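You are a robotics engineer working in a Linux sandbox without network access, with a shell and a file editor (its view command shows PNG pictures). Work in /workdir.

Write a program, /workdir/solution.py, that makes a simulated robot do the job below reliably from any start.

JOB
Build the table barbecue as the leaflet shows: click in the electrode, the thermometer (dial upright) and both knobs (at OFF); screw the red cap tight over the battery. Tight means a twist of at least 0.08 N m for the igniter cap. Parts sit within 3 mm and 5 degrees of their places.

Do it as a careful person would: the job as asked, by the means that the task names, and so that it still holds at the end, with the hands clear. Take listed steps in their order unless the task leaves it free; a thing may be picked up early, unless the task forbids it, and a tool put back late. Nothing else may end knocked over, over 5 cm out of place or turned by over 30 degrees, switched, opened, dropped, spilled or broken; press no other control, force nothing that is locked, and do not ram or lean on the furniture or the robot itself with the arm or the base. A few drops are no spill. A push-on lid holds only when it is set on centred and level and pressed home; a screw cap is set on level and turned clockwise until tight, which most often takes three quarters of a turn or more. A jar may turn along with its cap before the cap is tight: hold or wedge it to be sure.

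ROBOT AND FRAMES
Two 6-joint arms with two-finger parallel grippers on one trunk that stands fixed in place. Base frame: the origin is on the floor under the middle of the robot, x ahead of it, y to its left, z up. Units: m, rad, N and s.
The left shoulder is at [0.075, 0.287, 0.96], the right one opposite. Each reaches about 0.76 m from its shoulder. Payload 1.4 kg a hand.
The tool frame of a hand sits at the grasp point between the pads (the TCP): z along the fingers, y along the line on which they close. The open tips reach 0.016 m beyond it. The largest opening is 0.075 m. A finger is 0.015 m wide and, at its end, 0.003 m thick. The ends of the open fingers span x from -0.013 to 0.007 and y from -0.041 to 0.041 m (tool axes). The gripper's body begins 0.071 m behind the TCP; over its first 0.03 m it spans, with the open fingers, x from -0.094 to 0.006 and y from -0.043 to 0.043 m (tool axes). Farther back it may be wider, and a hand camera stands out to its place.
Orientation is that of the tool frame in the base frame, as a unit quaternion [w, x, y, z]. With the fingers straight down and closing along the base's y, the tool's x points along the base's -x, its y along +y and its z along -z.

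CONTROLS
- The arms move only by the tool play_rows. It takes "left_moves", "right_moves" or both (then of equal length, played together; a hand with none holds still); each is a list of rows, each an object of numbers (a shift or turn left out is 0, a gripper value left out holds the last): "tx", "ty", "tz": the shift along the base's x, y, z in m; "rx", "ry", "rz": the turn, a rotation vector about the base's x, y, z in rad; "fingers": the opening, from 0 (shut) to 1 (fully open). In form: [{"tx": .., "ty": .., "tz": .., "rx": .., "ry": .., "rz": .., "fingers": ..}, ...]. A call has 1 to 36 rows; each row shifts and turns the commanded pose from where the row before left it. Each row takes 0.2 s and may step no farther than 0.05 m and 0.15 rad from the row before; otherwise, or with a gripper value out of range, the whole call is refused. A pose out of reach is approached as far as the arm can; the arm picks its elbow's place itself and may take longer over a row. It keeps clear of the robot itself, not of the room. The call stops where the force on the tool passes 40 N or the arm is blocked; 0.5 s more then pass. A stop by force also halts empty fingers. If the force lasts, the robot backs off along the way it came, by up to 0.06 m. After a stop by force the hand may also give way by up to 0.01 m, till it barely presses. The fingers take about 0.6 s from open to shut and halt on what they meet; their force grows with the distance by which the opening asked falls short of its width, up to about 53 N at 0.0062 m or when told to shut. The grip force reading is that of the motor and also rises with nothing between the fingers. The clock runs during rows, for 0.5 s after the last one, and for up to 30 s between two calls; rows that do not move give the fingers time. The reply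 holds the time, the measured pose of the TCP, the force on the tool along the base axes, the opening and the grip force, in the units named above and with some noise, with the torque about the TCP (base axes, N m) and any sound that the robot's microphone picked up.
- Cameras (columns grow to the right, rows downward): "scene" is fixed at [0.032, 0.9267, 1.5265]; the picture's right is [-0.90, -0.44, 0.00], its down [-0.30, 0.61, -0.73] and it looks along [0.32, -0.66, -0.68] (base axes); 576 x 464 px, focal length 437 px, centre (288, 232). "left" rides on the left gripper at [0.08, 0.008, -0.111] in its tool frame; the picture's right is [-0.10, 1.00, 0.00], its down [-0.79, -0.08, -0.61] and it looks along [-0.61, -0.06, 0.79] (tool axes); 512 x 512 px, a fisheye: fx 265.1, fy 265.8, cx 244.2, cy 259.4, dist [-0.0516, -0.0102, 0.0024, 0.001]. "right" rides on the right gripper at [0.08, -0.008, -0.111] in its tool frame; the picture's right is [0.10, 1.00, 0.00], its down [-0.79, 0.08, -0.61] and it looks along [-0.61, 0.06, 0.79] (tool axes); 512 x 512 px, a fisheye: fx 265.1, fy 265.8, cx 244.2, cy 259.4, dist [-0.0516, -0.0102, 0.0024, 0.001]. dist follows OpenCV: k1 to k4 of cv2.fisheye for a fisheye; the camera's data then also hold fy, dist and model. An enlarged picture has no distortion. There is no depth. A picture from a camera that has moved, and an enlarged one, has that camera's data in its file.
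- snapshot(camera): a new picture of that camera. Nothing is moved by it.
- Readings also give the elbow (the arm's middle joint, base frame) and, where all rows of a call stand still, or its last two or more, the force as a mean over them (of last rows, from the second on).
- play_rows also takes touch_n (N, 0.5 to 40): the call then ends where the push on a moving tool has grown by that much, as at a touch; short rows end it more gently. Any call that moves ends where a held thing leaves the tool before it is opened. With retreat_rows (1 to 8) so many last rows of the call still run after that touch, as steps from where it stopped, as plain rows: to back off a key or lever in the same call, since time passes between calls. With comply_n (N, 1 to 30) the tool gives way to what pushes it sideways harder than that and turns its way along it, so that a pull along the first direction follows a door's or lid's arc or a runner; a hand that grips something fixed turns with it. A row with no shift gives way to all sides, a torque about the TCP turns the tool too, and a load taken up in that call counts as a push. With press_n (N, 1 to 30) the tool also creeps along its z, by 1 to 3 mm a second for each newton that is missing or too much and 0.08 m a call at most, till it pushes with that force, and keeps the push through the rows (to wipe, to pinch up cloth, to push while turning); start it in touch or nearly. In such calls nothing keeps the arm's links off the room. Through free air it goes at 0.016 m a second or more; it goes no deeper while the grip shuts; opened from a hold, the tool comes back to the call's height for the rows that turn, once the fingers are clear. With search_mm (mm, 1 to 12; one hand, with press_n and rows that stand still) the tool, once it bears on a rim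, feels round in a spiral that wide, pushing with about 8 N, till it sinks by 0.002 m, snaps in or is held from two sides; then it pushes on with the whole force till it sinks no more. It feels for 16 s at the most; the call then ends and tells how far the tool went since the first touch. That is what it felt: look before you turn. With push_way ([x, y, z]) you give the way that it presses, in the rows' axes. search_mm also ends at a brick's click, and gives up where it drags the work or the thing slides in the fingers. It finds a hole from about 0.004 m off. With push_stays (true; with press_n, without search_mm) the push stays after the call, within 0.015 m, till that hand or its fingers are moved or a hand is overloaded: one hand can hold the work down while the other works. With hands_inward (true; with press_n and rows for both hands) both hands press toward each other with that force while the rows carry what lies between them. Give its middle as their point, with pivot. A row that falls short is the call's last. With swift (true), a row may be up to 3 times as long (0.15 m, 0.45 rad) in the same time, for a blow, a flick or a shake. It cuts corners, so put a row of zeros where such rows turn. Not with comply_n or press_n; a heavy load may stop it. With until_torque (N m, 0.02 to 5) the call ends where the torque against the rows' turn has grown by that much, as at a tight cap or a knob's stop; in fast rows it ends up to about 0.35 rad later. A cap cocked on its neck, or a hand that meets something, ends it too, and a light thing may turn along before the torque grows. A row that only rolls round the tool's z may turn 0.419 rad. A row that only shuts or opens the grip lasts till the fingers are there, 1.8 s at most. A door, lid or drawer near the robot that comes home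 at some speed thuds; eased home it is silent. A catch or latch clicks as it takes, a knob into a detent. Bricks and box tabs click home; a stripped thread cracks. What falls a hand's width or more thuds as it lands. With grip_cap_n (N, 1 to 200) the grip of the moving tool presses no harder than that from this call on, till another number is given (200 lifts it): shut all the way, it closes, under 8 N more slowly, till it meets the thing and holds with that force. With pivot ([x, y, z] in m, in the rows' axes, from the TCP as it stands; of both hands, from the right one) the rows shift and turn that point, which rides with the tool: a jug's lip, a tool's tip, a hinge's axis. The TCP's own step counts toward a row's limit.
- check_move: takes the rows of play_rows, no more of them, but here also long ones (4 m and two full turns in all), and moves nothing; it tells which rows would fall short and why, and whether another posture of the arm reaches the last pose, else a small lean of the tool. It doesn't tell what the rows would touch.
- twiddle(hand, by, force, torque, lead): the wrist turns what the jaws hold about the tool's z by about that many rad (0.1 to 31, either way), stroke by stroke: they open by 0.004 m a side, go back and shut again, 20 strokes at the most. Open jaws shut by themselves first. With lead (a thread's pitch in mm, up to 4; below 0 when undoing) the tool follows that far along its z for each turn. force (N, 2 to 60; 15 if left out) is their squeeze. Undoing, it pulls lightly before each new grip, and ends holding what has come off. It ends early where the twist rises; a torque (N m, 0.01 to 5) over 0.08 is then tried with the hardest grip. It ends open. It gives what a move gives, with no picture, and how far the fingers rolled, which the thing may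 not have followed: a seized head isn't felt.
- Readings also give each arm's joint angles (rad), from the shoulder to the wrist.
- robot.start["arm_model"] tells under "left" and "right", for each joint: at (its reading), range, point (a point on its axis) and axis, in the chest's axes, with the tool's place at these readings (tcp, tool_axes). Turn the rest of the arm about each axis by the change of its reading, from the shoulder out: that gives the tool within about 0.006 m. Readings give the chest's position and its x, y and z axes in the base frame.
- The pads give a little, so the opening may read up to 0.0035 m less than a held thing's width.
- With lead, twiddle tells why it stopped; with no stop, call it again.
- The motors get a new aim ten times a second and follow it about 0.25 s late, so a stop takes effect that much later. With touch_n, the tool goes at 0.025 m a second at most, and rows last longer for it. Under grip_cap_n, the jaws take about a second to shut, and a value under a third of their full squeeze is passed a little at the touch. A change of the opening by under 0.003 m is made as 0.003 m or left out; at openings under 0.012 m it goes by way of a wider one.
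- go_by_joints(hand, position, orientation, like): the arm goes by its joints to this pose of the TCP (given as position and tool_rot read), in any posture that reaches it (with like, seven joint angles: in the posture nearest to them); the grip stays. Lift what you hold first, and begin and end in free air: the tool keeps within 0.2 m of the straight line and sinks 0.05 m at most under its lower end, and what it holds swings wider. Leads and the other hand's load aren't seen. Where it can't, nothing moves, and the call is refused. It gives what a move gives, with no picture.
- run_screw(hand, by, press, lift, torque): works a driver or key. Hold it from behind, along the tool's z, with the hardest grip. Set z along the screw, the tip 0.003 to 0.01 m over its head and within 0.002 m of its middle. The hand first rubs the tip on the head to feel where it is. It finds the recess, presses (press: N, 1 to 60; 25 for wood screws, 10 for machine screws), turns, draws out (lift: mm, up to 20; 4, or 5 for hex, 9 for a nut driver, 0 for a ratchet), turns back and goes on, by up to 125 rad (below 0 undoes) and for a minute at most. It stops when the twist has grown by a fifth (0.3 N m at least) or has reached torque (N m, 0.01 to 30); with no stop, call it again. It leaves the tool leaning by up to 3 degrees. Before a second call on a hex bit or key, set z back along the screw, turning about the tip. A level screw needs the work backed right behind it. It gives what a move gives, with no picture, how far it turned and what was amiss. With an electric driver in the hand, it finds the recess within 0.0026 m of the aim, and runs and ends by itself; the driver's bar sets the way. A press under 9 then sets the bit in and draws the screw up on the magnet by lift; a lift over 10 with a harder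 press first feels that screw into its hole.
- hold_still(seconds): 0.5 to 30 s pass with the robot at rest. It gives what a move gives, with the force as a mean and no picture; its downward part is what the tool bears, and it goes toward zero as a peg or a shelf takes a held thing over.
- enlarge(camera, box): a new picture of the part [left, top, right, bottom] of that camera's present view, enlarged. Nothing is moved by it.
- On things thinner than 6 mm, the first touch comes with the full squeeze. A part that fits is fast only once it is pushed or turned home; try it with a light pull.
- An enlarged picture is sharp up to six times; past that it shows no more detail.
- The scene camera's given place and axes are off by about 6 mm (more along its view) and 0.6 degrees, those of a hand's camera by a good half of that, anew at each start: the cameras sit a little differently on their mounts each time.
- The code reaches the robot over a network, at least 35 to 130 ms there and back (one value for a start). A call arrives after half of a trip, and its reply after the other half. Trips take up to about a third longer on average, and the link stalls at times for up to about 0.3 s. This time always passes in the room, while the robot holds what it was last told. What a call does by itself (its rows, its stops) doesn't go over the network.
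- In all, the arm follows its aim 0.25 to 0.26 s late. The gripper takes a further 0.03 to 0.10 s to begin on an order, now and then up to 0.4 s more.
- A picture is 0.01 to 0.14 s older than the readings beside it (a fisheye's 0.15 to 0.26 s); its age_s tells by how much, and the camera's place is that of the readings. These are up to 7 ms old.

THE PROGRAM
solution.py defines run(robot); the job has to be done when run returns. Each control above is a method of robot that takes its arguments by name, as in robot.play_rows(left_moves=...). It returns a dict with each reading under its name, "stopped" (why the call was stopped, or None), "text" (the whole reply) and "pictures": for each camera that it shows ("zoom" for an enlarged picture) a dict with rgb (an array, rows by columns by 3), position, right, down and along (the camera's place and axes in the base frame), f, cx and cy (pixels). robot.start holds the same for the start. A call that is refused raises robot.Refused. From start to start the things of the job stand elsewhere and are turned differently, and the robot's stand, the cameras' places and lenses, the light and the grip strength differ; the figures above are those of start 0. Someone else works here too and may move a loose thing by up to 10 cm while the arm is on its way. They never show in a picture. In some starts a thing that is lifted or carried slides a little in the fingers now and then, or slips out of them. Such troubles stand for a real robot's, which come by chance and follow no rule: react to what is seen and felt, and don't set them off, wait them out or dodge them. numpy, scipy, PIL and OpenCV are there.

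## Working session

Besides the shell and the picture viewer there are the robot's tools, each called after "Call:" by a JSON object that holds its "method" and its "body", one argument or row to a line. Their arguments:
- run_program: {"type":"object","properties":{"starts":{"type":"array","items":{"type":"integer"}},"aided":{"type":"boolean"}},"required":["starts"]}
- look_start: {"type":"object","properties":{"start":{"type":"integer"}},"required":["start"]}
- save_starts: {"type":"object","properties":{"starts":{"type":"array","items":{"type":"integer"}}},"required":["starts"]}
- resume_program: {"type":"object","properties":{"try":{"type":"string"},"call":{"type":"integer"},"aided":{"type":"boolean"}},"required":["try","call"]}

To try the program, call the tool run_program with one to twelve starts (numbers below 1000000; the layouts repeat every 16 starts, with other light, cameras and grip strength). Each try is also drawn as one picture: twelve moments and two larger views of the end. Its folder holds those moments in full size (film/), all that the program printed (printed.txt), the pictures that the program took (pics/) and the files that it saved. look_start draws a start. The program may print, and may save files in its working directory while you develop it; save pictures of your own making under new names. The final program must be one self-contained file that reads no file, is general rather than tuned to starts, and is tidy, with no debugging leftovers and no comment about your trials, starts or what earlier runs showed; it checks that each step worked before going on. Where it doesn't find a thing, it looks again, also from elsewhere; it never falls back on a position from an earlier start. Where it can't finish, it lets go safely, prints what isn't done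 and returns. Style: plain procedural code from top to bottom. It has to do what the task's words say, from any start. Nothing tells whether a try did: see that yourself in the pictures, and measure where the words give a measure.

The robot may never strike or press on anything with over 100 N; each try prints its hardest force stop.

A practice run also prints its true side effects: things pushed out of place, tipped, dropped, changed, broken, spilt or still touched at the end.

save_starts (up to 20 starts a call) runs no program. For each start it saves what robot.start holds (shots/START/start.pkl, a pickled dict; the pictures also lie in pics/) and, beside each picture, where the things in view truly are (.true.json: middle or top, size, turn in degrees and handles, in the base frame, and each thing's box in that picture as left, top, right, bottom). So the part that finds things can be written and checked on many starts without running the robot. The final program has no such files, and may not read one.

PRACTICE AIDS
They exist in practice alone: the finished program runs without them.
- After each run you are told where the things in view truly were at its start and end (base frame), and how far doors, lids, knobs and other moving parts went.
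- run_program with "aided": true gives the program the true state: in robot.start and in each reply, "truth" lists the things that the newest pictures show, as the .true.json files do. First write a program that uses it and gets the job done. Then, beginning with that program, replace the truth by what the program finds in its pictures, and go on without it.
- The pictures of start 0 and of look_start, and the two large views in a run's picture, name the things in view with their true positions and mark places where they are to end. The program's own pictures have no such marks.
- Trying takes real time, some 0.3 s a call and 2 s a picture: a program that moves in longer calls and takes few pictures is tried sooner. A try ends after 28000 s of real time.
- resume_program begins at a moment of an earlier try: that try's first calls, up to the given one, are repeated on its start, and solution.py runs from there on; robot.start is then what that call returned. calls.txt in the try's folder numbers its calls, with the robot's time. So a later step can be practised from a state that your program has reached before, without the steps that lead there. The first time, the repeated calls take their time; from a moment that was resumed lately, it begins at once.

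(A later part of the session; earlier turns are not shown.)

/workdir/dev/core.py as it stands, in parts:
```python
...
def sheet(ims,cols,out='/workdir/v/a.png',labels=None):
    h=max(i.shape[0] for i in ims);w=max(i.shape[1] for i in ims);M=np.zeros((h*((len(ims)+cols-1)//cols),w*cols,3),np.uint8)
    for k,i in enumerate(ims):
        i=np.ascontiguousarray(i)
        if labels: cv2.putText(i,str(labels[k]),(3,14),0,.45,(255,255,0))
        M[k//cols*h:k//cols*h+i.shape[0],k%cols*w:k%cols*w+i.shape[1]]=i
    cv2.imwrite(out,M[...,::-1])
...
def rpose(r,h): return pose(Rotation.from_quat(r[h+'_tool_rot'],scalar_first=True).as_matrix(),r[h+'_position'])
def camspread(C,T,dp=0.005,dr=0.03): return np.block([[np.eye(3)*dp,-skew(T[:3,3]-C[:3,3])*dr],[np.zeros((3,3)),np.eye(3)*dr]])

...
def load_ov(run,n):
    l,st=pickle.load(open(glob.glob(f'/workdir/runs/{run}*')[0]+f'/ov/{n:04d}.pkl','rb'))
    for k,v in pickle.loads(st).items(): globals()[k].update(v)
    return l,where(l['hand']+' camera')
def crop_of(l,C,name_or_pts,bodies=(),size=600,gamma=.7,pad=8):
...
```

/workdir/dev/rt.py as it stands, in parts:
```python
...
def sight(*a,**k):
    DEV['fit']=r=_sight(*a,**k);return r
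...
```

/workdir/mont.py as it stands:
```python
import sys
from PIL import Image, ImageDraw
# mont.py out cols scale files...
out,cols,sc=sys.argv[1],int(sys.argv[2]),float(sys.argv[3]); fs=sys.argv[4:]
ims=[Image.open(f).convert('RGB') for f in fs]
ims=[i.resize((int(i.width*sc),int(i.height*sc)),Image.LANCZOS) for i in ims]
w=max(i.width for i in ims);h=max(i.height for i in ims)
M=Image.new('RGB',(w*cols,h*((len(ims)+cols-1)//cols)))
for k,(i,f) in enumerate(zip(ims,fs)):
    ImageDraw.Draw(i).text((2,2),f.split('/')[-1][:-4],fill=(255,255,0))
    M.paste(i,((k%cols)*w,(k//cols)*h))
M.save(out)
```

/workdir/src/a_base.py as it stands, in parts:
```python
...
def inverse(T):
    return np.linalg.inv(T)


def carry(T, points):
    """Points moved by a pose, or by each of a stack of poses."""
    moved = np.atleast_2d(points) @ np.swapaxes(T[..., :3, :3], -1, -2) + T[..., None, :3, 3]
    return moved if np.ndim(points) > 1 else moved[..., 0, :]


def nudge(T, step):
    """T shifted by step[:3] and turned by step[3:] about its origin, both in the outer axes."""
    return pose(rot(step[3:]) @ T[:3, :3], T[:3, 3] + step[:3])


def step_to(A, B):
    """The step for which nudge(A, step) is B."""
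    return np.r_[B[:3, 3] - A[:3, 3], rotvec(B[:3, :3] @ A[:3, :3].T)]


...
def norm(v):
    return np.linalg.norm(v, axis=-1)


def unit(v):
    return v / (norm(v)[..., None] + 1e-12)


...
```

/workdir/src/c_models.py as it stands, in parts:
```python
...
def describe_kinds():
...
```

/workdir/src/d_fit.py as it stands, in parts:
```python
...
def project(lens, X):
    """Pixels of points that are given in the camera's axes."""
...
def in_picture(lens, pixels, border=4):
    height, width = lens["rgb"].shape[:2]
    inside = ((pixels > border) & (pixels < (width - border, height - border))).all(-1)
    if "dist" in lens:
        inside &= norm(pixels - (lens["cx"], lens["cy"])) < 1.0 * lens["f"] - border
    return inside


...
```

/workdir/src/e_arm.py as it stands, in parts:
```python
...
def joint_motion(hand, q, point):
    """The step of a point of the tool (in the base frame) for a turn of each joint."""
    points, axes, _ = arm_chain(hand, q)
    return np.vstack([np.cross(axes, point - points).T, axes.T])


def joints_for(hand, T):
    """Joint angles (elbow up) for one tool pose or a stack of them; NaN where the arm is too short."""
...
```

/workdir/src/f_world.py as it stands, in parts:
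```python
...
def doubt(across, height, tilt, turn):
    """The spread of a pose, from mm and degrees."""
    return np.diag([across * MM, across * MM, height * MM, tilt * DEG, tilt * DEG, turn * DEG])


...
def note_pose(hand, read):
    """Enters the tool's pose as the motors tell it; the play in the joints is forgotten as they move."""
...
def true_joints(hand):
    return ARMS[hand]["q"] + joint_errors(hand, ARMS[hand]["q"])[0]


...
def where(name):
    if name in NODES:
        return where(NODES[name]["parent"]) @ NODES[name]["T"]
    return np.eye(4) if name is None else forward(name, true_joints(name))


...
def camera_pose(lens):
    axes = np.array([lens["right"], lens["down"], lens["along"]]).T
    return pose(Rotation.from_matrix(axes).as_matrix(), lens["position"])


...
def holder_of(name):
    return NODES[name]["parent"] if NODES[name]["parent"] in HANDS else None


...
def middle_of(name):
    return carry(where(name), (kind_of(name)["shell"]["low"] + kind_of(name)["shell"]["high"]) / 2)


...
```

```bash
cd /workdir && cat > dev/t27.py <<'E'
exec(open('/workdir/dev/core.py').read());describe_kinds()
run,a,b,hand,seat=sys.argv[1],int(sys.argv[2]),int(sys.argv[3]),sys.argv[4],np.array(eval(sys.argv[5]))*MM
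d=glob.glob(f'/workdir/runs/{run}*')[0];rec=pickle.load(open(d+'/rec.pkl','rb'))
ns=[int(f[-8:-4]) for f in sorted(glob.glob(d+'/ov/*.pkl'))];ns=[n for n in ns if a<=n<=b]
Q={}
for n,c,k,r in rec:
    if hand+'_position' in r: Q[n]=joints_for(hand,rpose(r,hand))
ref=None
for n in ns:
    l,C=load_ov(run,n)
    if 'dist' not in l: continue
    r=sight('firebox',l,camspread(C,where('firebox'),.002,.008),3,1);p=carry(inverse(C)@r['T'],seat)
    if ref is None: ref=(carry(r['T'],seat),ARMS[hand]['errors'].copy(),NODES[hand+' camera']['T'].copy())
    ARMS[hand]['errors']=ref[1].copy();C0=where(hand)@ref[2]
    e=ref[0]-carry(C0,p)
    # backlash state for widths
    ks=[k for k in sorted(Q) if k<n];o=[]
    s=np.zeros(6)
    for k0,k1 in zip(ks,ks[1:]): s=np.clip(s+(Q[k1]-Q[k0])/DEG,-.1,.1)
    print(n,f"{r['score']:.2f}",'true-read',(e/MM).round(1),'state',(s*10).round(1),'F',np.round([x for x in rec if x[0]==ks[-1]][0][3][hand+'_force'],0))
E
python dev/t27.py 030_start12 42 158 left "(-80,-122,100)" | head -12;  python dev/t27.py 030_start12 130 158 left "(80,-122,100)"; python dev/t27.py 030_start12 186 230 right "(0,-122,100)";python dev/t27.py 030_start12 259 290 left "(0,-122,100)"; python dev/t27.py 028_start6 128 233 left "(-63,0,110)"
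```

```text
42 0.62 true-read [0. 0. 0.] state [ 0.2  1.   1.  -1.  -0.4 -1. ] F [-1.  0.  0.]
45 0.64 true-read [ 0.4  0.2 -0.8] state [ 1.  1.  1. -1.  1.  1.] F [0. 1. 0.]
49 0.63 true-read [ 0.9 -1.5 -1. ] state [-1.  1. -1. -1.  1.  1.] F [-2. -1. -0.]
62 0.63 true-read [ 0.8 -0.7 -0.8] state [ 1.  -1.   1.  -1.   0.8  0.4] F [ 2. -1.  4.]
65 0.62 true-read [ 0.5 -0.8 -1.2] state [-1.  -1.   1.  -1.  -0.   0.2] F [ 1.  0. -0.]
70 0.63 true-read [ 0.4 -0.8 -1. ] state [ 0.2 -0.2  0.  -1.   0.5  0.2] F [ 1.  0. -2.]
76 0.62 true-read [ 0.8 -1.  -0.6] state [-0.8  1.  -1.  -1.   0.2  0.3] F [-2. -0.  5.]
79 0.62 true-read [ 0.6 -0.3 -1.3] state [ 0.6 -1.  -1.   1.   0.7  0.9] F [ 2.  0. -1.]
85 0.62 true-read [ 0.7 -1.  -0.6] state [-0.6  1.  -1.  -0.1  0.6  0.1] F [-1. -1. -0.]
100 0.63 true-read [ 0.7 -0.7 -0.6] state [-0.  -1.   1.  -1.   1.  -0.4] F [ 1. -2.  5.]
104 0.63 true-read [ 0.4 -0.7 -0.8] state [ 0.7 -1.  -1.   1.  -0.6  1. ] F [-2. -0. -2.]
109 0.60 true-read [ 0.6 -0.2 -1.8] state [ 1.  -1.  -1.   1.  -0.9 -0.3] F [ 0.  0. -1.]
131 0.60 true-read [ 0. -0.  0.] state [-1.  1.  1. -1.  1. -1.] F [-1. -0.  1.]
134 0.64 true-read [ 0.5  0.  -1.1] state [-1.  1.  1. -1.  1. -1.] F [-1. -0.  0.]
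140 0.65 true-read [ 1.1  0.3 -1.5] state [ 0.7 -1.   1.  -1.  -0.3  0.7] F [ 3.  0. -0.]
154 0.66 true-read [ 0.8  0.6 -0.7] state [ 1.   1.   1.  -1.  -0.9 -0.6] F [ 0.  1. 10.]
158 0.67 true-read [ 0.6  0.3 -1. ] state [-0.9 -0.4 -0.1  0.6 -0.3 -0.9] F [-1.  1.  5.]
187 0.79 true-read [ 0. -0. -0.] state [-1.  1. -1. -1. -1. -1.] F [-1. -4. -0.]
190 0.78 true-read [-1.9  1.7 -0.5] state [-1.  -0.7  0.8 -1.  -1.  -1. ] F [2. 3. 0.]
194 0.79 true-read [-3.   2.5  1.1] state [-0.8  1.   1.  -1.  -1.  -1. ] F [-1. -1.  1.]
202 0.77 true-read [-2.7  2.  -0.6] state [-0.3  0.   0.1 -0.6 -0.9 -1. ] F [-1. -1. -1.]
228 0.73 true-read [-3.3  0.5  0.4] state [-0.9 -1.   1.  -1.  -1.  -0.3] F [-2. -4.  2.]
260 0.61 true-read [0. 0. 0.] state [-1.  1.  1.  1.  1. -1.] F [-0. -0.  1.]
264 0.61 true-read [ 0.1 -0.  -0.4] state [-1.  -0.2  0.8 -0.7  1.  -1. ] F [ 1. -1.  1.]
269 0.62 true-read [-1.6  0.8 -1.1] state [ 0.3  1.   1.  -1.   1.   1. ] F [-0.  1.  1.]
274 0.61 true-read [-0.2  0.1 -0.1] state [-1.  -0.   0.4 -1.   1.   0.6] F [-2.  0.  0.]
289 0.63 true-read [-0.1  0.4  0.4] state [ 1.   1.   0.9 -0.4  1.  -0.2] F [-0. -0.  3.]
128 0.66 true-read [-0.  0.  0.] state [ 0.4  1.   1.  -1.  -1.   1. ] F [-0. -0. -5.]
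130 0.69 true-read [ 0.2 -0.8  0.3] state [-0.9  1.   1.  -1.   1.   0.8] F [-1.  0. -4.]
132 0.70 true-read [ 0.3 -1.1 -0.4] state [-1.  1.  1. -1.  1.  1.] F [ 1. -1. -4.]
135 0.68 true-read [ 0.1 -0.3  0. ] state [-0.1  1.   1.  -1.  -0.2  0.6] F [-0.  1.  0.]
137 0.68 true-read [ 0.5 -0.1 -1.3] state [ 0.1 -0.1 -1.   1.   0.9  0.8] F [ 2.  0. -6.]
140 0.68 true-read [ 0.5 -0.  -0.1] state [ 1.  -0.1 -1.  -0.9  1.   0.8] F [-0. -1. -5.]
145 0.70 true-read [-0.1  0.7 -0.7] state [ 1.  -0.9 -0.9  1.   0.2  0.4] F [ 2.  1. -2.]
147 0.69 true-read [-0.2  0.8 -1.4] state [ 0.9 -1.   1.  -1.   1.   0.3] F [ 4.  0. -6.]
149 0.67 true-read [ 0.1  1.  -1. ] state [ 1.  -1.  -1.  -0.9 -0.4 -0.6] F [ 1. -0. -6.]
155 0.68 true-read [ 0.1  1.1 -0.8] state [ 1.   0.9 -1.   0.2  0.9 -0.3] F [ 2. -0. -5.]
157 0.69 true-read [ 0.2  0.8 -1.3] state [ 1.  -1.  -1.   0.4  0.8  0.1] F [ 4. -0. -6.]
164 0.70 true-read [ 0.6  0.6 -0.4] state [ 0.9  1.  -1.   1.   0.6  0.6] F [-3. -0. -6.]
177 0.71 true-read [-1.   0.3  0.4] state [-1.  -0.  -0.  -0.  -0.7  0.1] F [1. 0. 4.]
180 0.64 true-read [-0.3  0.9  0.7] state [ 1.  1. -1.  1.  1.  1.] F [-4.  0. -6.]
183 0.71 true-read [ 0.7  0.4 -1.8] state [ 0.6 -1.   1.   1.   1.  -1. ] F [ 5. -1. -6.]
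188 0.70 true-read [ 0.9 -0.  -0.8] state [-0.  -0.8 -1.   1.   1.  -0.9] F [-4. -0. -5.]
190 0.70 true-read [ 0.7 -0.2 -1.5] state [ 0.2 -1.  -1.   1.   0.9 -0.6] F [ 3.  0. -6.]
197 0.71 true-read [ 0.6  0.6 -1.3] state [-0.4 -1.   1.  -1.  -0.3  1. ] F [-1.  1. -7.]
203 0.71 true-read [ 0.7  1.5 -0.7] state [ 1.  -1.  -1.   0.6 -0.2 -0. ] F [ 2.  1. -2.]
205 0.70 true-read [ 0.7  1.5 -1.2] state [ 1.  -1.   0.5 -0.6  0.8  1. ] F [ 2.  0. -5.]
212 0.72 true-read [ 1.2 -0.5  0.2] state [-0.6  0.9  1.  -1.   0.7  0.8] F [-1.  1. -4.]
222 0.69 true-read [1.8 0.2 0.6] state [-0.1  1.   0.5 -0.4  0.2  0.4] F [3. 0. 5.]
224 0.69 true-read [ 1.3  0.6 -0.9] state [ 0.7 -1.   1.  -1.  -0.   0.1] F [ 5. -0. -2.]
228 0.71 true-read [ 0.7  0.6 -1.8] state [ 0.8 -1.   1.  -0.   1.   1. ] F [ 4.  0. -6.]
232 0.70 true-read [ 1.   0.1 -0.8] state [-0.5 -1.   1.  -1.  -0.1 -0. ] F [ 4.  0. -0.]
```

```bash
cd /workdir && cat > dev/t28.py <<'E'
exec(open('/workdir/dev/core.py').read());describe_kinds()
D=[]
for run,a,b,hand,seat in [('030_start12',42,105,'left',(-80,-122,100)),('030_start12',130,159,'left',(80,-122,100)),('030_start12',186,230,'right',(0,-122,100)),('030_start12',259,290,'left',(0,-122,100)),('028_start6',128,233,'left',(-63,0,110)),('028_start6',52,65,'left',(-52,0,50)),('028_start6',90,102,'left',(0,0,50)),('030_start6',42,63,'left',(-63,0,110))]:
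    d=glob.glob(f'/workdir/runs/{run}*')[0];rec=pickle.load(open(d+'/rec.pkl','rb'));seat=np.array(seat)*MM
    ns=[int(f[-8:-4]) for f in sorted(glob.glob(d+'/ov/*.pkl'))];ns=[n for n in ns if a<=n<=b]
    R={n:r for n,c,k,r in rec if hand+'_position' in r};ref=None;S=[]
    for n in ns:
        l,C=load_ov(run,n)
        if 'dist' not in l: continue
        r=sight('firebox',l,camspread(C,where('firebox'),.002,.008),3,1)
        if ref is None: ref=(r['T'],ARMS[hand]['errors'].copy(),NODES[hand+' camera']['T'].copy())
        ARMS[hand]['errors']=ref[1].copy();C0=where(hand)@ref[2]
        e=step_to(ref[0],C0@inverse(C)@r['T']);J=-joint_motion(hand,true_joints(hand),ref[0][:3,3])
        ks=[k for k in sorted(R) if k<n];last=R[ks[-1]];T=rpose(last,hand);q=joints_for(hand,T)
        tau=joint_motion(hand,q,T[:3,3]).T@np.r_[last.get(hand+'_mean force',last[hand+'_force']),last[hand+'_wrist_torque']]
        S.append(dict(e=e,J=J,info=r['info'],Q=np.array([joints_for(hand,rpose(R[k],hand)) for k in ks]),tau=tau))
    D.append((run,hand,S))
pickle.dump(D,open('dev/lag.pkl','wb'))
E
python dev/t28.py; cat > dev/t29.py <<'E'
exec(open('/workdir/dev/core.py').read());np.set_printoptions(precision=2)
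D=pickle.load(open('dev/lag.pkl','rb'))
def st(w):
    def f(o):
        s=np.zeros(6)
        for d in np.diff(o['Q'],axis=0): s=np.clip(s+d/DEG/w,-1,1)
        return s
    return f
F=doubt(.15,.15,.05,.05)
def solve(D,fs):
    A=[];y=[];P=[]
    for i,(run,h,S) in enumerate(D):
        for o in S:
            L=np.linalg.cholesky(np.linalg.inv(np.linalg.inv(o['info'])+F@F)).T;c=np.zeros((6,6*len(D)));c[:,6*i:6*i+6]=np.eye(6)
            A.append(L@np.hstack([c]+[o['J']*f(o)*DEG for f in fs]));y.append(L@o['e'])
    A=np.vstack(A);y=np.concatenate(y);H=A.T@A+np.diag([0]*6*len(D)+[1/.5**2]*6*len(fs));x=np.linalg.solve(H,A.T@y)
    return round(((A@x-y)**2).mean(),2),x[6*len(D):],np.sqrt(np.diag(np.linalg.inv(H)))[6*len(D):]
for name,sel in (('all',D),('6',D[4:]),('12L',[D[0],D[1],D[3]])):
    print(name,solve(sel,[])[0])
    for w in (.02,.06,.12,.25): print(' w',w,*solve(sel,[st(w)]))
    print(' tau',*solve(sel,[lambda o:o['tau']]))
    for t in (.05,.2): print(' tanh',t,*solve(sel,[lambda o:np.tanh(o['tau']/t)]))
    print(' both',*solve(sel,[st(.1),lambda o:o['tau']])[:2])
print(np.std([o['tau'] for r,h,S in D for o in S],0))
E
python dev/t29.py
```

```text
all 4.86
 w 0.02 4.13 [-0.04 -0.05 -0.02 -0.01 -0.02 -0.02] [0.   0.   0.   0.01 0.01 0.01]
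 w 0.06 3.92 [-0.06 -0.05 -0.02 -0.02 -0.02 -0.03] [0.   0.   0.   0.01 0.01 0.01]
 w 0.12 3.89 [-0.07 -0.06 -0.02 -0.04 -0.02 -0.02] [0.01 0.   0.   0.01 0.01 0.02]
 w 0.25 4.11 [-0.07 -0.05 -0.02 -0.04  0.07 -0.07] [0.01 0.   0.   0.01 0.01 0.02]
 tau 3.24 [ 0.35  0.07 -0.07  0.13  0.25 -0.27] [0.02 0.01 0.01 0.01 0.08 0.2 ]
 tanh 0.05 3.83 [ 0.05  0.05 -0.01  0.02  0.06 -0.  ] [0.   0.01 0.   0.01 0.01 0.02]
 tanh 0.2 3.67 [ 0.11  0.06 -0.02  0.02  0.08 -0.03] [0.01 0.01 0.   0.01 0.02 0.04]
 both 2.22 [-0.07 -0.07 -0.   -0.01 -0.04 -0.02  0.36  0.07 -0.05  0.15  0.12 -0.15]
6 5.65
 w 0.02 4.26 [-0.05 -0.07 -0.02 -0.02 -0.02 -0.04] [0.01 0.01 0.01 0.01 0.01 0.01]
 w 0.06 4.21 [-0.07 -0.08 -0.02 -0.01 -0.03 -0.05] [0.01 0.01 0.01 0.01 0.01 0.02]
 w 0.12 4.09 [-0.09 -0.08 -0.02 -0.04 -0.02 -0.02] [0.01 0.01 0.01 0.01 0.01 0.02]
 w 0.25 4.5 [-0.07 -0.07 -0.03 -0.05  0.08 -0.05] [0.01 0.01 0.01 0.01 0.02 0.02]
 tau 3.86 [ 0.43  0.09 -0.09  0.16  0.15  0.49] [0.04 0.01 0.01 0.01 0.12 0.29]
 tanh 0.05 4.35 [ 0.06  0.07 -0.01  0.04  0.06  0.07] [0.01 0.01 0.01 0.01 0.01 0.02]
 tanh 0.2 4.43 [ 0.11  0.08 -0.02  0.05  0.05  0.22] [0.01 0.01 0.01 0.01 0.03 0.07]
 both 2.59 [-0.08 -0.08  0.   -0.01 -0.06  0.01  0.41  0.07 -0.05  0.15  0.07  0.69]
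12L 2.11
 w 0.02 1.4 [-0.06 -0.03 -0.01 -0.01 -0.   -0.02] [0.01 0.01 0.01 0.01 0.02 0.02]
 w 0.06 1.33 [-0.06 -0.03 -0.01 -0.01 -0.01 -0.  ] [0.01 0.01 0.01 0.01 0.02 0.02]
 w 0.12 1.45 [-0.06 -0.04 -0.01 -0.02 -0.02 -0.01] [0.01 0.01 0.01 0.01 0.03 0.03]
 w 0.25 1.35 [-0.11 -0.04 -0.   -0.03 -0.04 -0.17] [0.01 0.01 0.01 0.02 0.03 0.03]
 tau 1.73 [ 0.21  0.03 -0.01 -0.03  0.21 -0.71] [0.04 0.03 0.02 0.05 0.13 0.25]
 tanh 0.05 1.59 [ 0.05 -0.02  0.03 -0.04  0.04 -0.1 ] [0.01 0.01 0.01 0.01 0.02 0.03]
 tanh 0.2 1.61 [ 0.09 -0.02  0.02 -0.04  0.04 -0.24] [0.01 0.02 0.01 0.01 0.03 0.06]
 both 1.04 [-0.06 -0.05 -0.   -0.02  0.01 -0.01  0.24  0.    0.02  0.02  0.1  -0.69]
[0.18 1.31 0.89 0.54 0.08 0.04]
```

```bash
cd /workdir && ./lg 030_start12 275 295 | grep -vE 'LOOK_AT|home_in|lower' | sed 's/ True//; s/see //' | cut -c1-125; rm -f v/a.png; python mont.py v/a.png 3 1 runs/030_start12/ov/0{234,256,275,290,295}.png start0/pics/000_right.png| tail -1
```

```text
 275 336 firebox 275 Z 0.61 106 0.9 0.1 0.7 |-0.0 -0.2 0.1
 275 336 cap 275 Z 0.74 154 -0.0 -0.0 -0.0 |0.0 0.0 -0.0
 275 336 SEAT cap believed -1.9 0.7 23.6 |0.6 -0.1 -0.1 true [-0.1 1.1 26.] tilt 0 yaw 2
 276 338 > [-0.7 -1.5 0.4] did [-1.3 -3.4 -0.] at [-0.4 -1.6 -0.5] F [-0.1 0.8 -0.6] 
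 277 339 > [0.3 1.2 0.4] did [0. 0.9 0.4] at [-0.4 -0.7 -0.] F [1.3 -1. -0.7] 
 278 340 > [0.3 0.5 0.] did [0.5 0.1 0.1] at [0.2 -0.6 0.1] F [-0.4 -0.1 -1.3] 
 279 341 > [-0.1 0.3 -2.5] did [-0.1 0.1 -2.9] at [0.1 -0.4 25.2] F [-1.3 0.4 -0.1] 
 280 342 > [-0. 0.3 -2.5] w [-0.4 0. 0.] did [0.1 1.1 -1.] at [0.2 0.7 24.2] F [-0.6 -0.1 0.8] 
 281 344 > [-0. -0. -2.5] w [-0.5 0. -0.] did [0.8 -0.3 -3.1] at [1. 0.3 21.1] F [-0.4 0.1 0.7] 
 282 345 > [-0.6 -0.2 -2.5] w [-0.5 0. 0.] did [-1.3 -0.6 -1.8] at [-0.3 -0.3 19.3] F [-0.1 0.7 0.9] 
 283 346 > [0.2 0.2 -2.5] w [-0.5 0. -0.] did [-0.2 0.7 -2.8] at [-0.5 0.4 16.5] F [-0.4 0.3 0.5] 
 284 347 > [0.3 -0.3 -2.5] w [-0.5 0. -0.] did [0.4 -0.9 -2.5] at [-0.1 -0.4 14.] F [-0.1 0.6 0.9] 
 285 348 > [0.1 0.3 -2.5] w [-0.6 0. -0.] did [0. 0.3 -2.8] at [-0. -0.1 11.2] F [-0. 0.1 0.8] 
 286 349 > [0. 0.1 -2.5] w [-0.6 0. -0.] did [-0.3 1.4 -1.2] at [-0.3 1.3 10.] F [-0.8 -0.9 4.4] 
 287 351 > [0.2 -0.8 -2.5] w [-0.6 0. -0.] did [0.8 1.4 -0.9] at [0.4 2.7 9.1] F [-0.2 -1.5 6.3] 
 288 352 > [0. 0. 0.9] did [0. 0.3 0.2] at [0.4 3. 9.3] F [-0.6 0.1 3.] 
 289 352 firebox 289 W 0.63 741 -0.6 0.6 -0.2 |0.0 0.0 0.1
 289 352 cap 289 W 0.86 89 -0.3 -3.5 1.4 |-10.9 1.4 -0.2
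 290 352 firebox 290 Z 0.48 81 -2.5 0.2 -0.1 |-0.0 -0.0 0.0
 290 352 cap 290 Z 0.71 108 -0.2 -0.0 -0.6 |1.2 0.1 -0.1
 290 352 SEAT cap believed -1.4 4.0 6.9 |-0.6 -8.2 -0.6 true [-2.1 1. 8.] tilt 0 yaw 1
 290 352 LET_GO cap
 291 354 . play l 2 {'grip_cap_n': 200} [324.5 277.1 857.] F [0.9 -0.9 0.4] g 0.0367 
 292 355 . play l 5 [323.6 277.8 869.3] F [0.1 -0.3 -1.2] g 0.0367 
 293 357 . play l 6 [324.6 276.4 887.7] F [0.2 -0.4 -0.8] g 0.0367 
 294 357 firebox 294 W 0.62 832 1.8 0.1 1.1 |-0.0 -0.3 -0.0
 294 357 cap 294 W 0.96 77 -1.1 0.3 1.0 |0.0 -0.1 0.1
 295 357 cap 295 Z 0.87 114 -1.2 0.8 -0.4 |2.5 2.8 -0.5
 295 357 SEAT cap believed -1.9 1.5 7.4 |-3.6 -5.9 -0.8 true [-2.2 2. 6.] tilt 0 yaw 1
 295 357 friction [0.1 1.6 1.3 5. 4.2 4.5] [0.3 2.1 1.3 5. 4.2 4.5]
 295 357 SAVE put cap real 218
```

View /workdir/v/a.png

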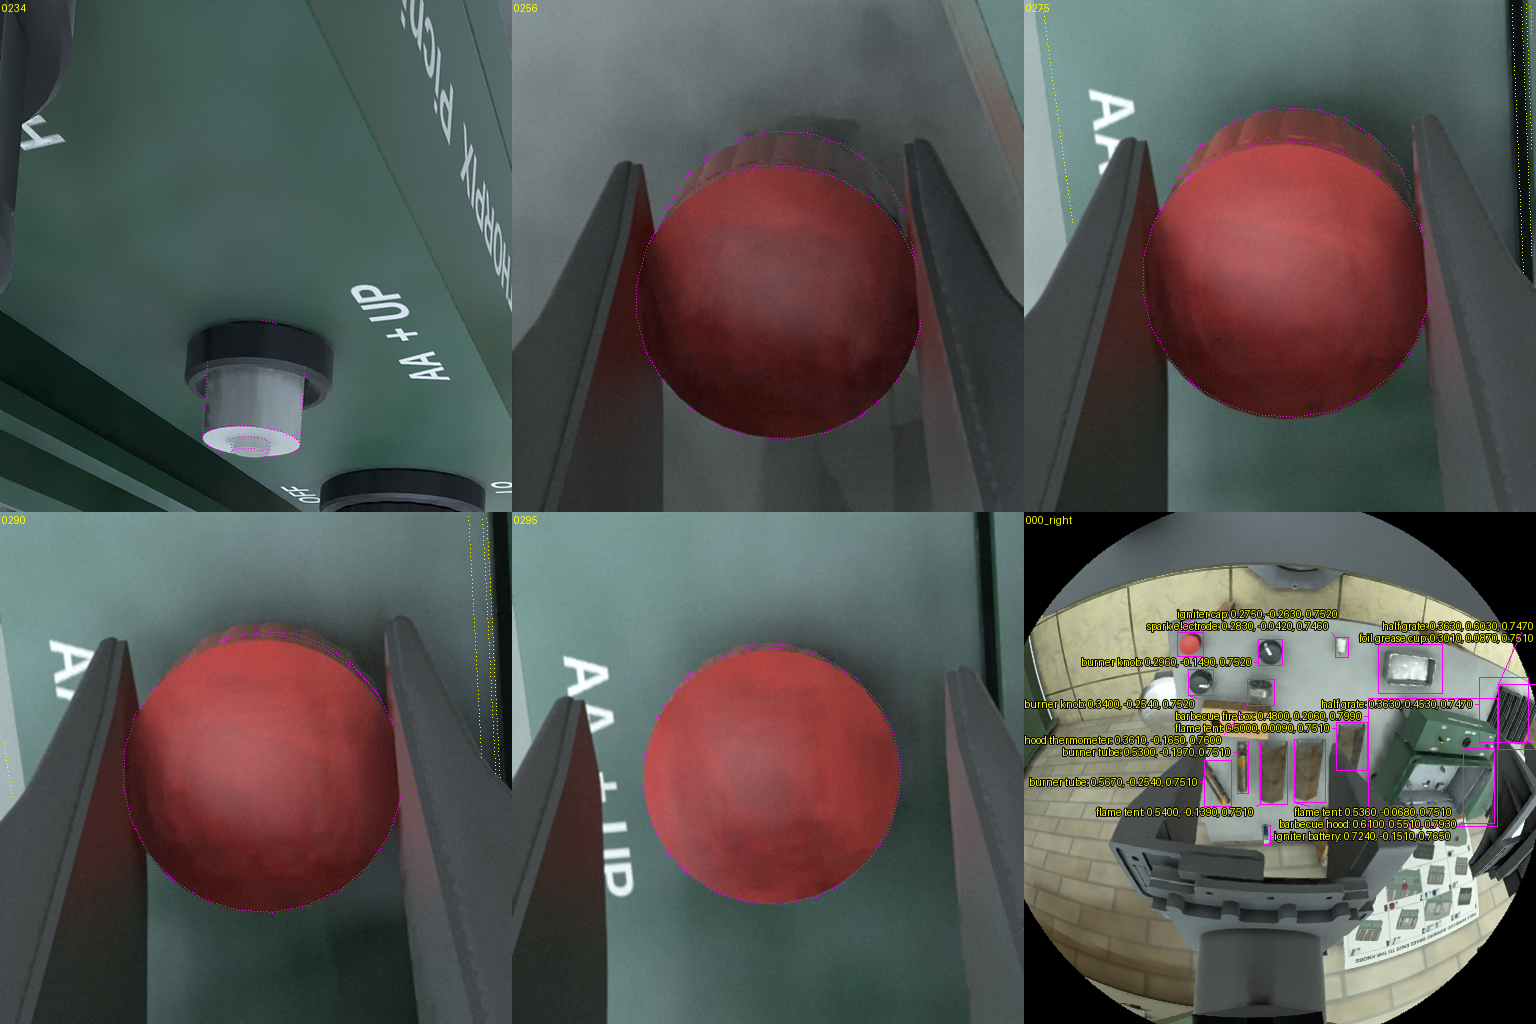

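```bash
cd /workdir && cat > dev/t26.py <<'E'
exec(open('/workdir/dev/core.py').read());describe_kinds()
c=[]
for f in glob.glob('/workdir/runs/03[0]*/ov/*.pkl')+glob.glob('/workdir/runs/028*/ov/00[0-9][0-9].pkl'):
    run=f.split('/')[3];n=int(f[-8:-4]);l,C=load_ov(run,n)
    if holder_of('cap') or NODES['cap']['parent']!='table': continue
    p=carry(inverse(C),middle_of('cap'));u=project(l,p[None])
    if p[2]>0 and in_picture(l,u,25).all():
        el=abs(unit(middle_of('cap')-C[:3,3])[2]);sc=l['f']/norm(p)
        c.append((sc*(1-el**2),run,n,np.degrees(np.arcsin(el))))
c.sort(reverse=True);ims=[]
for s,run,n,el in c[:6]:
    l,C=load_ov(run,n);print(run,n,el);ims.append(crop_of(l,C,'cap',[],size=400,gamma=.7,pad=3))
sheet(ims,3)
E
rm -f v/a.png; python dev/t26.py
```

```text
030_start12 247 73.99590004688767
028_start6 29 27.31147695317745
030_start12 104 36.5212459911374
030_start12 100 36.622408831939325
030_start12 243 76.34888023617656
030_start12 62 38.03673366944743
```

View /workdir/v/a.png

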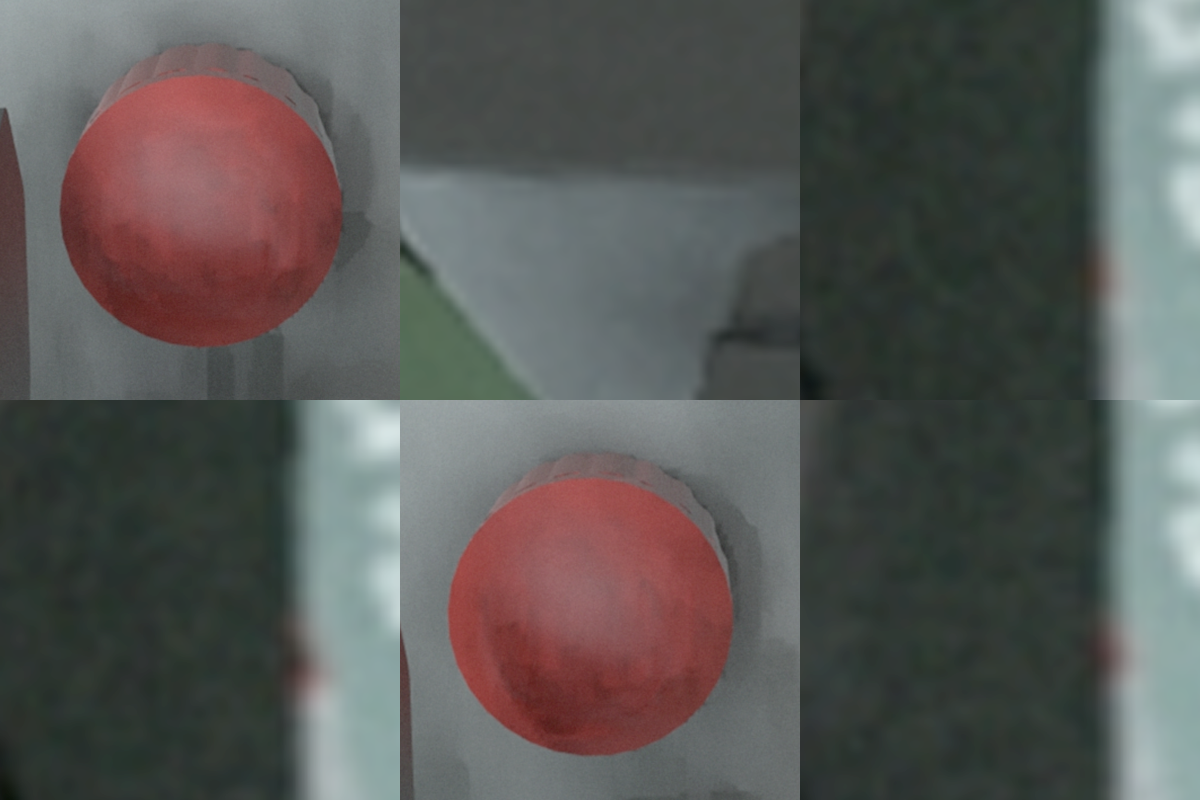

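```bash
cd /workdir && cat > /tmp/t.py <<'E'
exec(open('/workdir/dev/core.py').read());np.set_printoptions(precision=2)
rec=pickle.load(open('runs/030_start12/rec.pkl','rb'));h='left';last=None
for n,c,k,r in rec:
    if h+'_position' not in r: continue
    T=rpose(r,h)
    if n in(47,48,51,52,53,54,55,56,67,68,72,73,81,82,87,88):
        cmd=np.sum([[x.get(a,0) for a in('tx','ty','tz','rx','ry','rz')] for x in k[h+'_moves']],0);q0=joints_for(h,last)
        print(n,'cmd',(joints_for(h,nudge(last,cmd))-q0)/DEG,'did',(joints_for(h,T)-q0)/DEG)
    last=T
for n in(49,62,76):
    l,C=load_ov('030_start12',n);print(ARMS[h]['errors'][SLOP]/DEG)
E
python /tmp/t.py
```

```text
47 cmd [-0.1   0.03  0.06 -0.   -0.   -0.  ] did [-0.06  0.03  0.09 -0.12  0.   -0.06]
48 cmd [-0.36  0.3  -0.32  0.   -0.    0.  ] did [-0.36  0.38 -0.28 -0.02  0.09  0.13]
51 cmd [ 0.19 -0.71  0.34  0.    0.    0.  ] did [ 0.15 -0.2   0.15 -0.03 -0.09  0.07]
52 cmd [-0.26  0.73 -0.25  0.   -0.    0.  ] did [-0.35  0.29 -0.04  0.08  0.03  0.05]
53 cmd [ 0.05  0.03 -0.12 -0.    0.   -0.  ] did [-0.01  0.22 -0.33 -0.06 -0.01 -0.01]
54 cmd [ 0.04 -0.74  0.39 -0.    0.   -0.  ] did [ 0.12 -0.48  0.16  0.06  0.06 -0.04]
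55 cmd [-0.01  0.73  0.    0.   -0.    0.  ] did [-0.16  0.3   0.49 -0.22 -0.04 -0.  ]
56 cmd [ 0.12 -0.7  -0.44 -0.   -0.   -0.  ] did [ 0.1  -0.33 -0.54 -0.11  0.09  0.12]
67 cmd [ 0.49 -0.67  0.36  0.    0.    0.  ] did [ 0.49 -0.73  0.43 -0.12  0.06  0.01]
68 cmd [-0.21  0.67 -0.21  0.   -0.   -0.  ] did [-0.37  0.4  -0.11 -0.11 -0.16 -0.13]
72 cmd [ 0.22 -0.25  0.35 -0.   -0.    0.  ] did [ 0.3  -0.67  0.59 -0.09 -0.01  0.06]
73 cmd [-0.25  0.81 -0.49 -0.   -0.   -0.  ] did [-0.3   0.64 -0.63  0.08 -0.08 -0.14]
81 cmd [ 0.54 -1.    0.78  0.    0.    0.01] did [ 0.53 -1.14  0.84 -0.19 -0.03 -0.03]
82 cmd [-0.31  0.64 -0.17  0.   -0.   -0.  ] did [-0.41  0.08  0.16 -0.07  0.   -0.08]
87 cmd [ 0.25 -0.84  0.49  0.    0.    0.  ] did [ 0.14 -0.66  0.3  -0.04 -0.11 -0.18]
88 cmd [-0.28  0.72 -0.33  0.    0.    0.  ] did [-0.07  0.14 -0.03 -0.03  0.09  0.17]
[ 0.01  0.02  0.06  0.06 -0.19 -0.1 ]
[ 0.03 -0.    0.01  0.03 -0.16 -0.15]
[ 0.03  0.03  0.02  0.13 -0.17 -0.12]
```

```bash
cd /workdir && cat > /tmp/t.py <<'E'
exec(open('/workdir/dev/core.py').read());np.set_printoptions(precision=2)
for run,h,ns in(('030_start12','left',(26,42,49,50,62,76,131,260)),('030_start12','right',(187,190,194)),('028_start6','left',(52,90,128))):
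  for n in ns:
    l,C=load_ov(run,n);A=ARMS[h];P=camera_pose(l)@inverse(A['mount']);s=step_to(A['read'],P)
    T1=where(h);q1=A['q'].copy();note_pose(h,A['read']);print(n,s[:3]/MM,s[3:]/DEG,'where',step_to(where(h),T1)[:3]/MM,(q1-A['q'])/DEG, A['errors'][FOOT]/MM)
print(l['position'],l['right'])
E
python /tmp/t.py
```

```text
26 [ 0.74  0.88 -0.31] [ 0.05 -0.13  0.08] where [ 0.72  0.96 -0.34] [-0.1  -0.09  0.23 -0.17  0.13 -0.01] [-2.9  -2.42  0.49]
42 [ 1.46  1.8  -0.53] [ 0.17 -0.13  0.  ] where [ 1.45  1.79 -0.5 ] [-0.26  0.26 -0.12 -0.27  0.17 -0.26] [-3.3  -2.47 -0.69]
49 [ 1.24  1.79 -0.44] [ 0.08 -0.14  0.05] where [ 1.2   1.76 -0.45] [-0.32  0.21 -0.11 -0.24  0.07 -0.27] [-3.18 -3.04  1.18]
50 [ 1.26  1.79 -0.44] [ 0.08 -0.14  0.05] where [ 1.22  1.72 -0.44] [-0.32  0.21 -0.11 -0.24  0.07 -0.27] [-3.17 -3.14  1.39]
62 [ 1.14  1.91 -0.38] [ 0.15 -0.21  0.04] where [ 1.12  1.87 -0.36] [-0.3   0.13 -0.02 -0.32  0.14 -0.26] [-3.16 -3.15  1.35]
76 [ 1.22  2.08 -0.  ] [ 0.16 -0.08  0.09] where [ 1.19  2.03 -0.01] [-0.33  0.23 -0.22 -0.09  0.15 -0.24] [-3.04 -3.21  1.21]
131 [ 0.82 -1.03 -0.82] [-0.06  0.14  0.07] where [ 0.81 -1.05 -0.84] [ 0.1   0.38 -0.22 -0.05 -0.09  0.17] [-2.46 -3.02  1.26]
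260 [1.19 1.95 0.43] [ 0.22 -0.09 -0.03] where [1.17 1.96 0.47] [-0.33  0.01 -0.03 -0.06  0.29 -0.34] [-3.8  -2.87 -0.76]
187 [ 0.27  0.55 -0.07] [-0.06  0.05  0.09] where [ 0.28  0.56 -0.11] [-0.02  0.23 -0.45  0.28 -0.1  -0.07] [-21.11   5.15   4.35]
190 [ 0.76  0.32 -0.25] [-0.11  0.   -0.03] where [ 0.82  0.25 -0.42] [-0.04  0.27 -0.49  0.31  0.03 -0.04] [-20.77   5.42   5.93]
194 [ 0.52  0.31 -0.54] [-0.14 -0.03 -0.  ] where [ 0.53  0.29 -0.71] [-0.01  0.26 -0.41  0.26  0.05 -0.07] [-20.68   5.     6.4 ]
52 [ 1.63 -0.11 -0.06] [ 0.02 -0.06 -0.02] where [ 1.63 -0.13 -0.07] [ 0.01  0.26 -0.41  0.08  0.03 -0.02] [ 6.56 -2.13 -1.5 ]
90 [ 0.37 -0.22 -0.05] [-0.01  0.04  0.08] where [ 0.37 -0.22 -0.05] [ 0.01  0.11 -0.18  0.1  -0.01  0.09] [ 6.91 -3.23 -0.49]
128 [ 0.45 -0.14  0.05] [ 0.07 -0.07 -0.02] where [ 0.45 -0.13  0.04] [ 0.05  0.03 -0.07 -0.03  0.07  0.03] [ 6.55 -2.74 -0.94]
[0.36 0.32 1.  ] [ 0.1   0.99 -0.02]
```

```bash
cd /workdir && cat > /tmp/t.py <<'E'
exec(open('/workdir/dev/core.py').read());np.set_printoptions(precision=2)
for run in('030_start12','028_start6'):
  for f in sorted(glob.glob(f'runs/{run}/ov/*.pkl'))[:200:5]:
    n=int(f[-8:-4]);l,C=load_ov(run,n);h=l['hand'];A=ARMS[h];M=inverse(A['read'])@camera_pose(l);s=step_to(A['mount'],M)
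    print(n,h[0],'W' if 'dist' in l else 'Z',s[:3]/MM,s[3:]/DEG,M[:3,3]/MM)
print(list(l['position']),list(l['right']),l.keys())
E
python /tmp/t.py
```

```text
5 l W [-0.11 -0.2  -0.18] [-0.07  0.1  -0.04] [  79.17    8.16 -111.41]
18 r W [-0.53  0.31  0.02] [0.1  0.06 0.05] [  80.15   -7.04 -111.02]
38 l Z [ 0.7   0.64 -0.27] [-0.06  0.11 -0.1 ] [  79.98    9.   -111.51]
49 l W [1.7  0.83 0.25] [-0.14  0.08 -0.04] [  80.98    9.19 -110.99]
66 l Z [ 1.36  0.75 -0.01] [-0.18  0.19  0.01] [  80.64    9.11 -111.25]
79 l W [1.67 0.74 0.15] [-0.23  0.16  0.01] [  80.95    9.1  -111.09]
101 l Z [ 1.45  0.62 -0.28] [-0.22  0.15 -0.1 ] [  80.73    8.98 -111.51]
114 l W [-0.38 -0.76  0.28] [ 0.07  0.05 -0.09] [  78.9     7.6  -110.96]
132 l Z [-0.31 -1.74  1.06] [-0.15  0.17 -0.08] [  78.97    6.62 -110.17]
154 l W [ 0.08 -1.32 -0.21] [ 0.02  0.09 -0.05] [  79.36    7.04 -111.45]
164 l Z [ 0.01 -1.4   0.23] [ 0.06  0.07 -0.04] [  79.3     6.97 -111.01]
187 r W [-0.54 -0.12  0.37] [-0.07  0.08 -0.06] [  80.14   -7.47 -110.67]
195 r Z [-0.2  -0.24  0.61] [ 0.07  0.1  -0.07] [  80.47   -7.59 -110.44]
233 r W [-0.28  0.09  0.31] [0.02 0.08 0.05] [  80.39   -7.26 -110.74]
256 l Z [1.92 0.7  0.22] [-0.05  0.22 -0.11] [  81.2     9.06 -111.02]
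269 l W [1.74 1.03 0.1 ] [-0.14  0.14 -0.11] [  81.02    9.39 -111.14]
290 l Z [1.85 0.38 0.08] [-0.11  0.11 -0.14] [  81.13    8.74 -111.15]
6 l W [-0.69  0.02 -0.08] [0.06 0.08 0.04] [  78.91    7.46 -111.18]
20 r W [-0.27 -0.22 -0.37] [-0.03  0.12  0.12] [  79.81   -7.7  -111.39]
41 l Z [-0.42  1.75 -0.19] [-0.04  0.06 -0.02] [  79.18    9.19 -111.28]
52 l W [-0.08  1.55  0.06] [-0.06  0.03  0.02] [  79.52    8.99 -111.03]
65 l Z [-0.04  1.75 -0.12] [ 0.04 -0.03 -0.08] [  79.55    9.19 -111.22]
77 l Z [-0.2  -0.14 -0.02] [0.01 0.01 0.05] [  79.4     7.3  -111.11]
102 l W [-0.22 -0.43 -0.16] [-0.04  0.01 -0.03] [  79.38    7.   -111.26]
114 l Z [-0.12 -0.45 -0.04] [-0.05  0.03 -0.07] [  79.47    6.98 -111.14]
135 l W [-0.37 -0.46  0.02] [-0.1   0.01 -0.02] [  79.23    6.98 -111.07]
149 l W [-0.28 -0.36 -0.08] [-0.08  0.04 -0.1 ] [  79.32    7.08 -111.17]
180 l W [-0.14 -0.1  -0.29] [-0.04  0.06  0.06] [  79.46    7.34 -111.39]
203 l W [-0.07 -0.24 -0.28] [-0.04  0.09 -0.06] [  79.53    7.2  -111.37]
228 l W [-0.26 -0.1  -0.51] [ 0.07  0.06 -0.01] [  79.34    7.33 -111.6 ]
[np.float64(0.3878), np.float64(0.3228), np.float64(0.9994)] [np.float64(0.0917), np.float64(0.9956), np.float64(-0.0236)] dict_keys(['position', 'right', 'down', 'along', 'f', 'cx', 'cy', 'fy', 'dist', 'model', 'age_s', 'rgb', 'hand', 'q', 'gap', 'n', 'truth'])
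```

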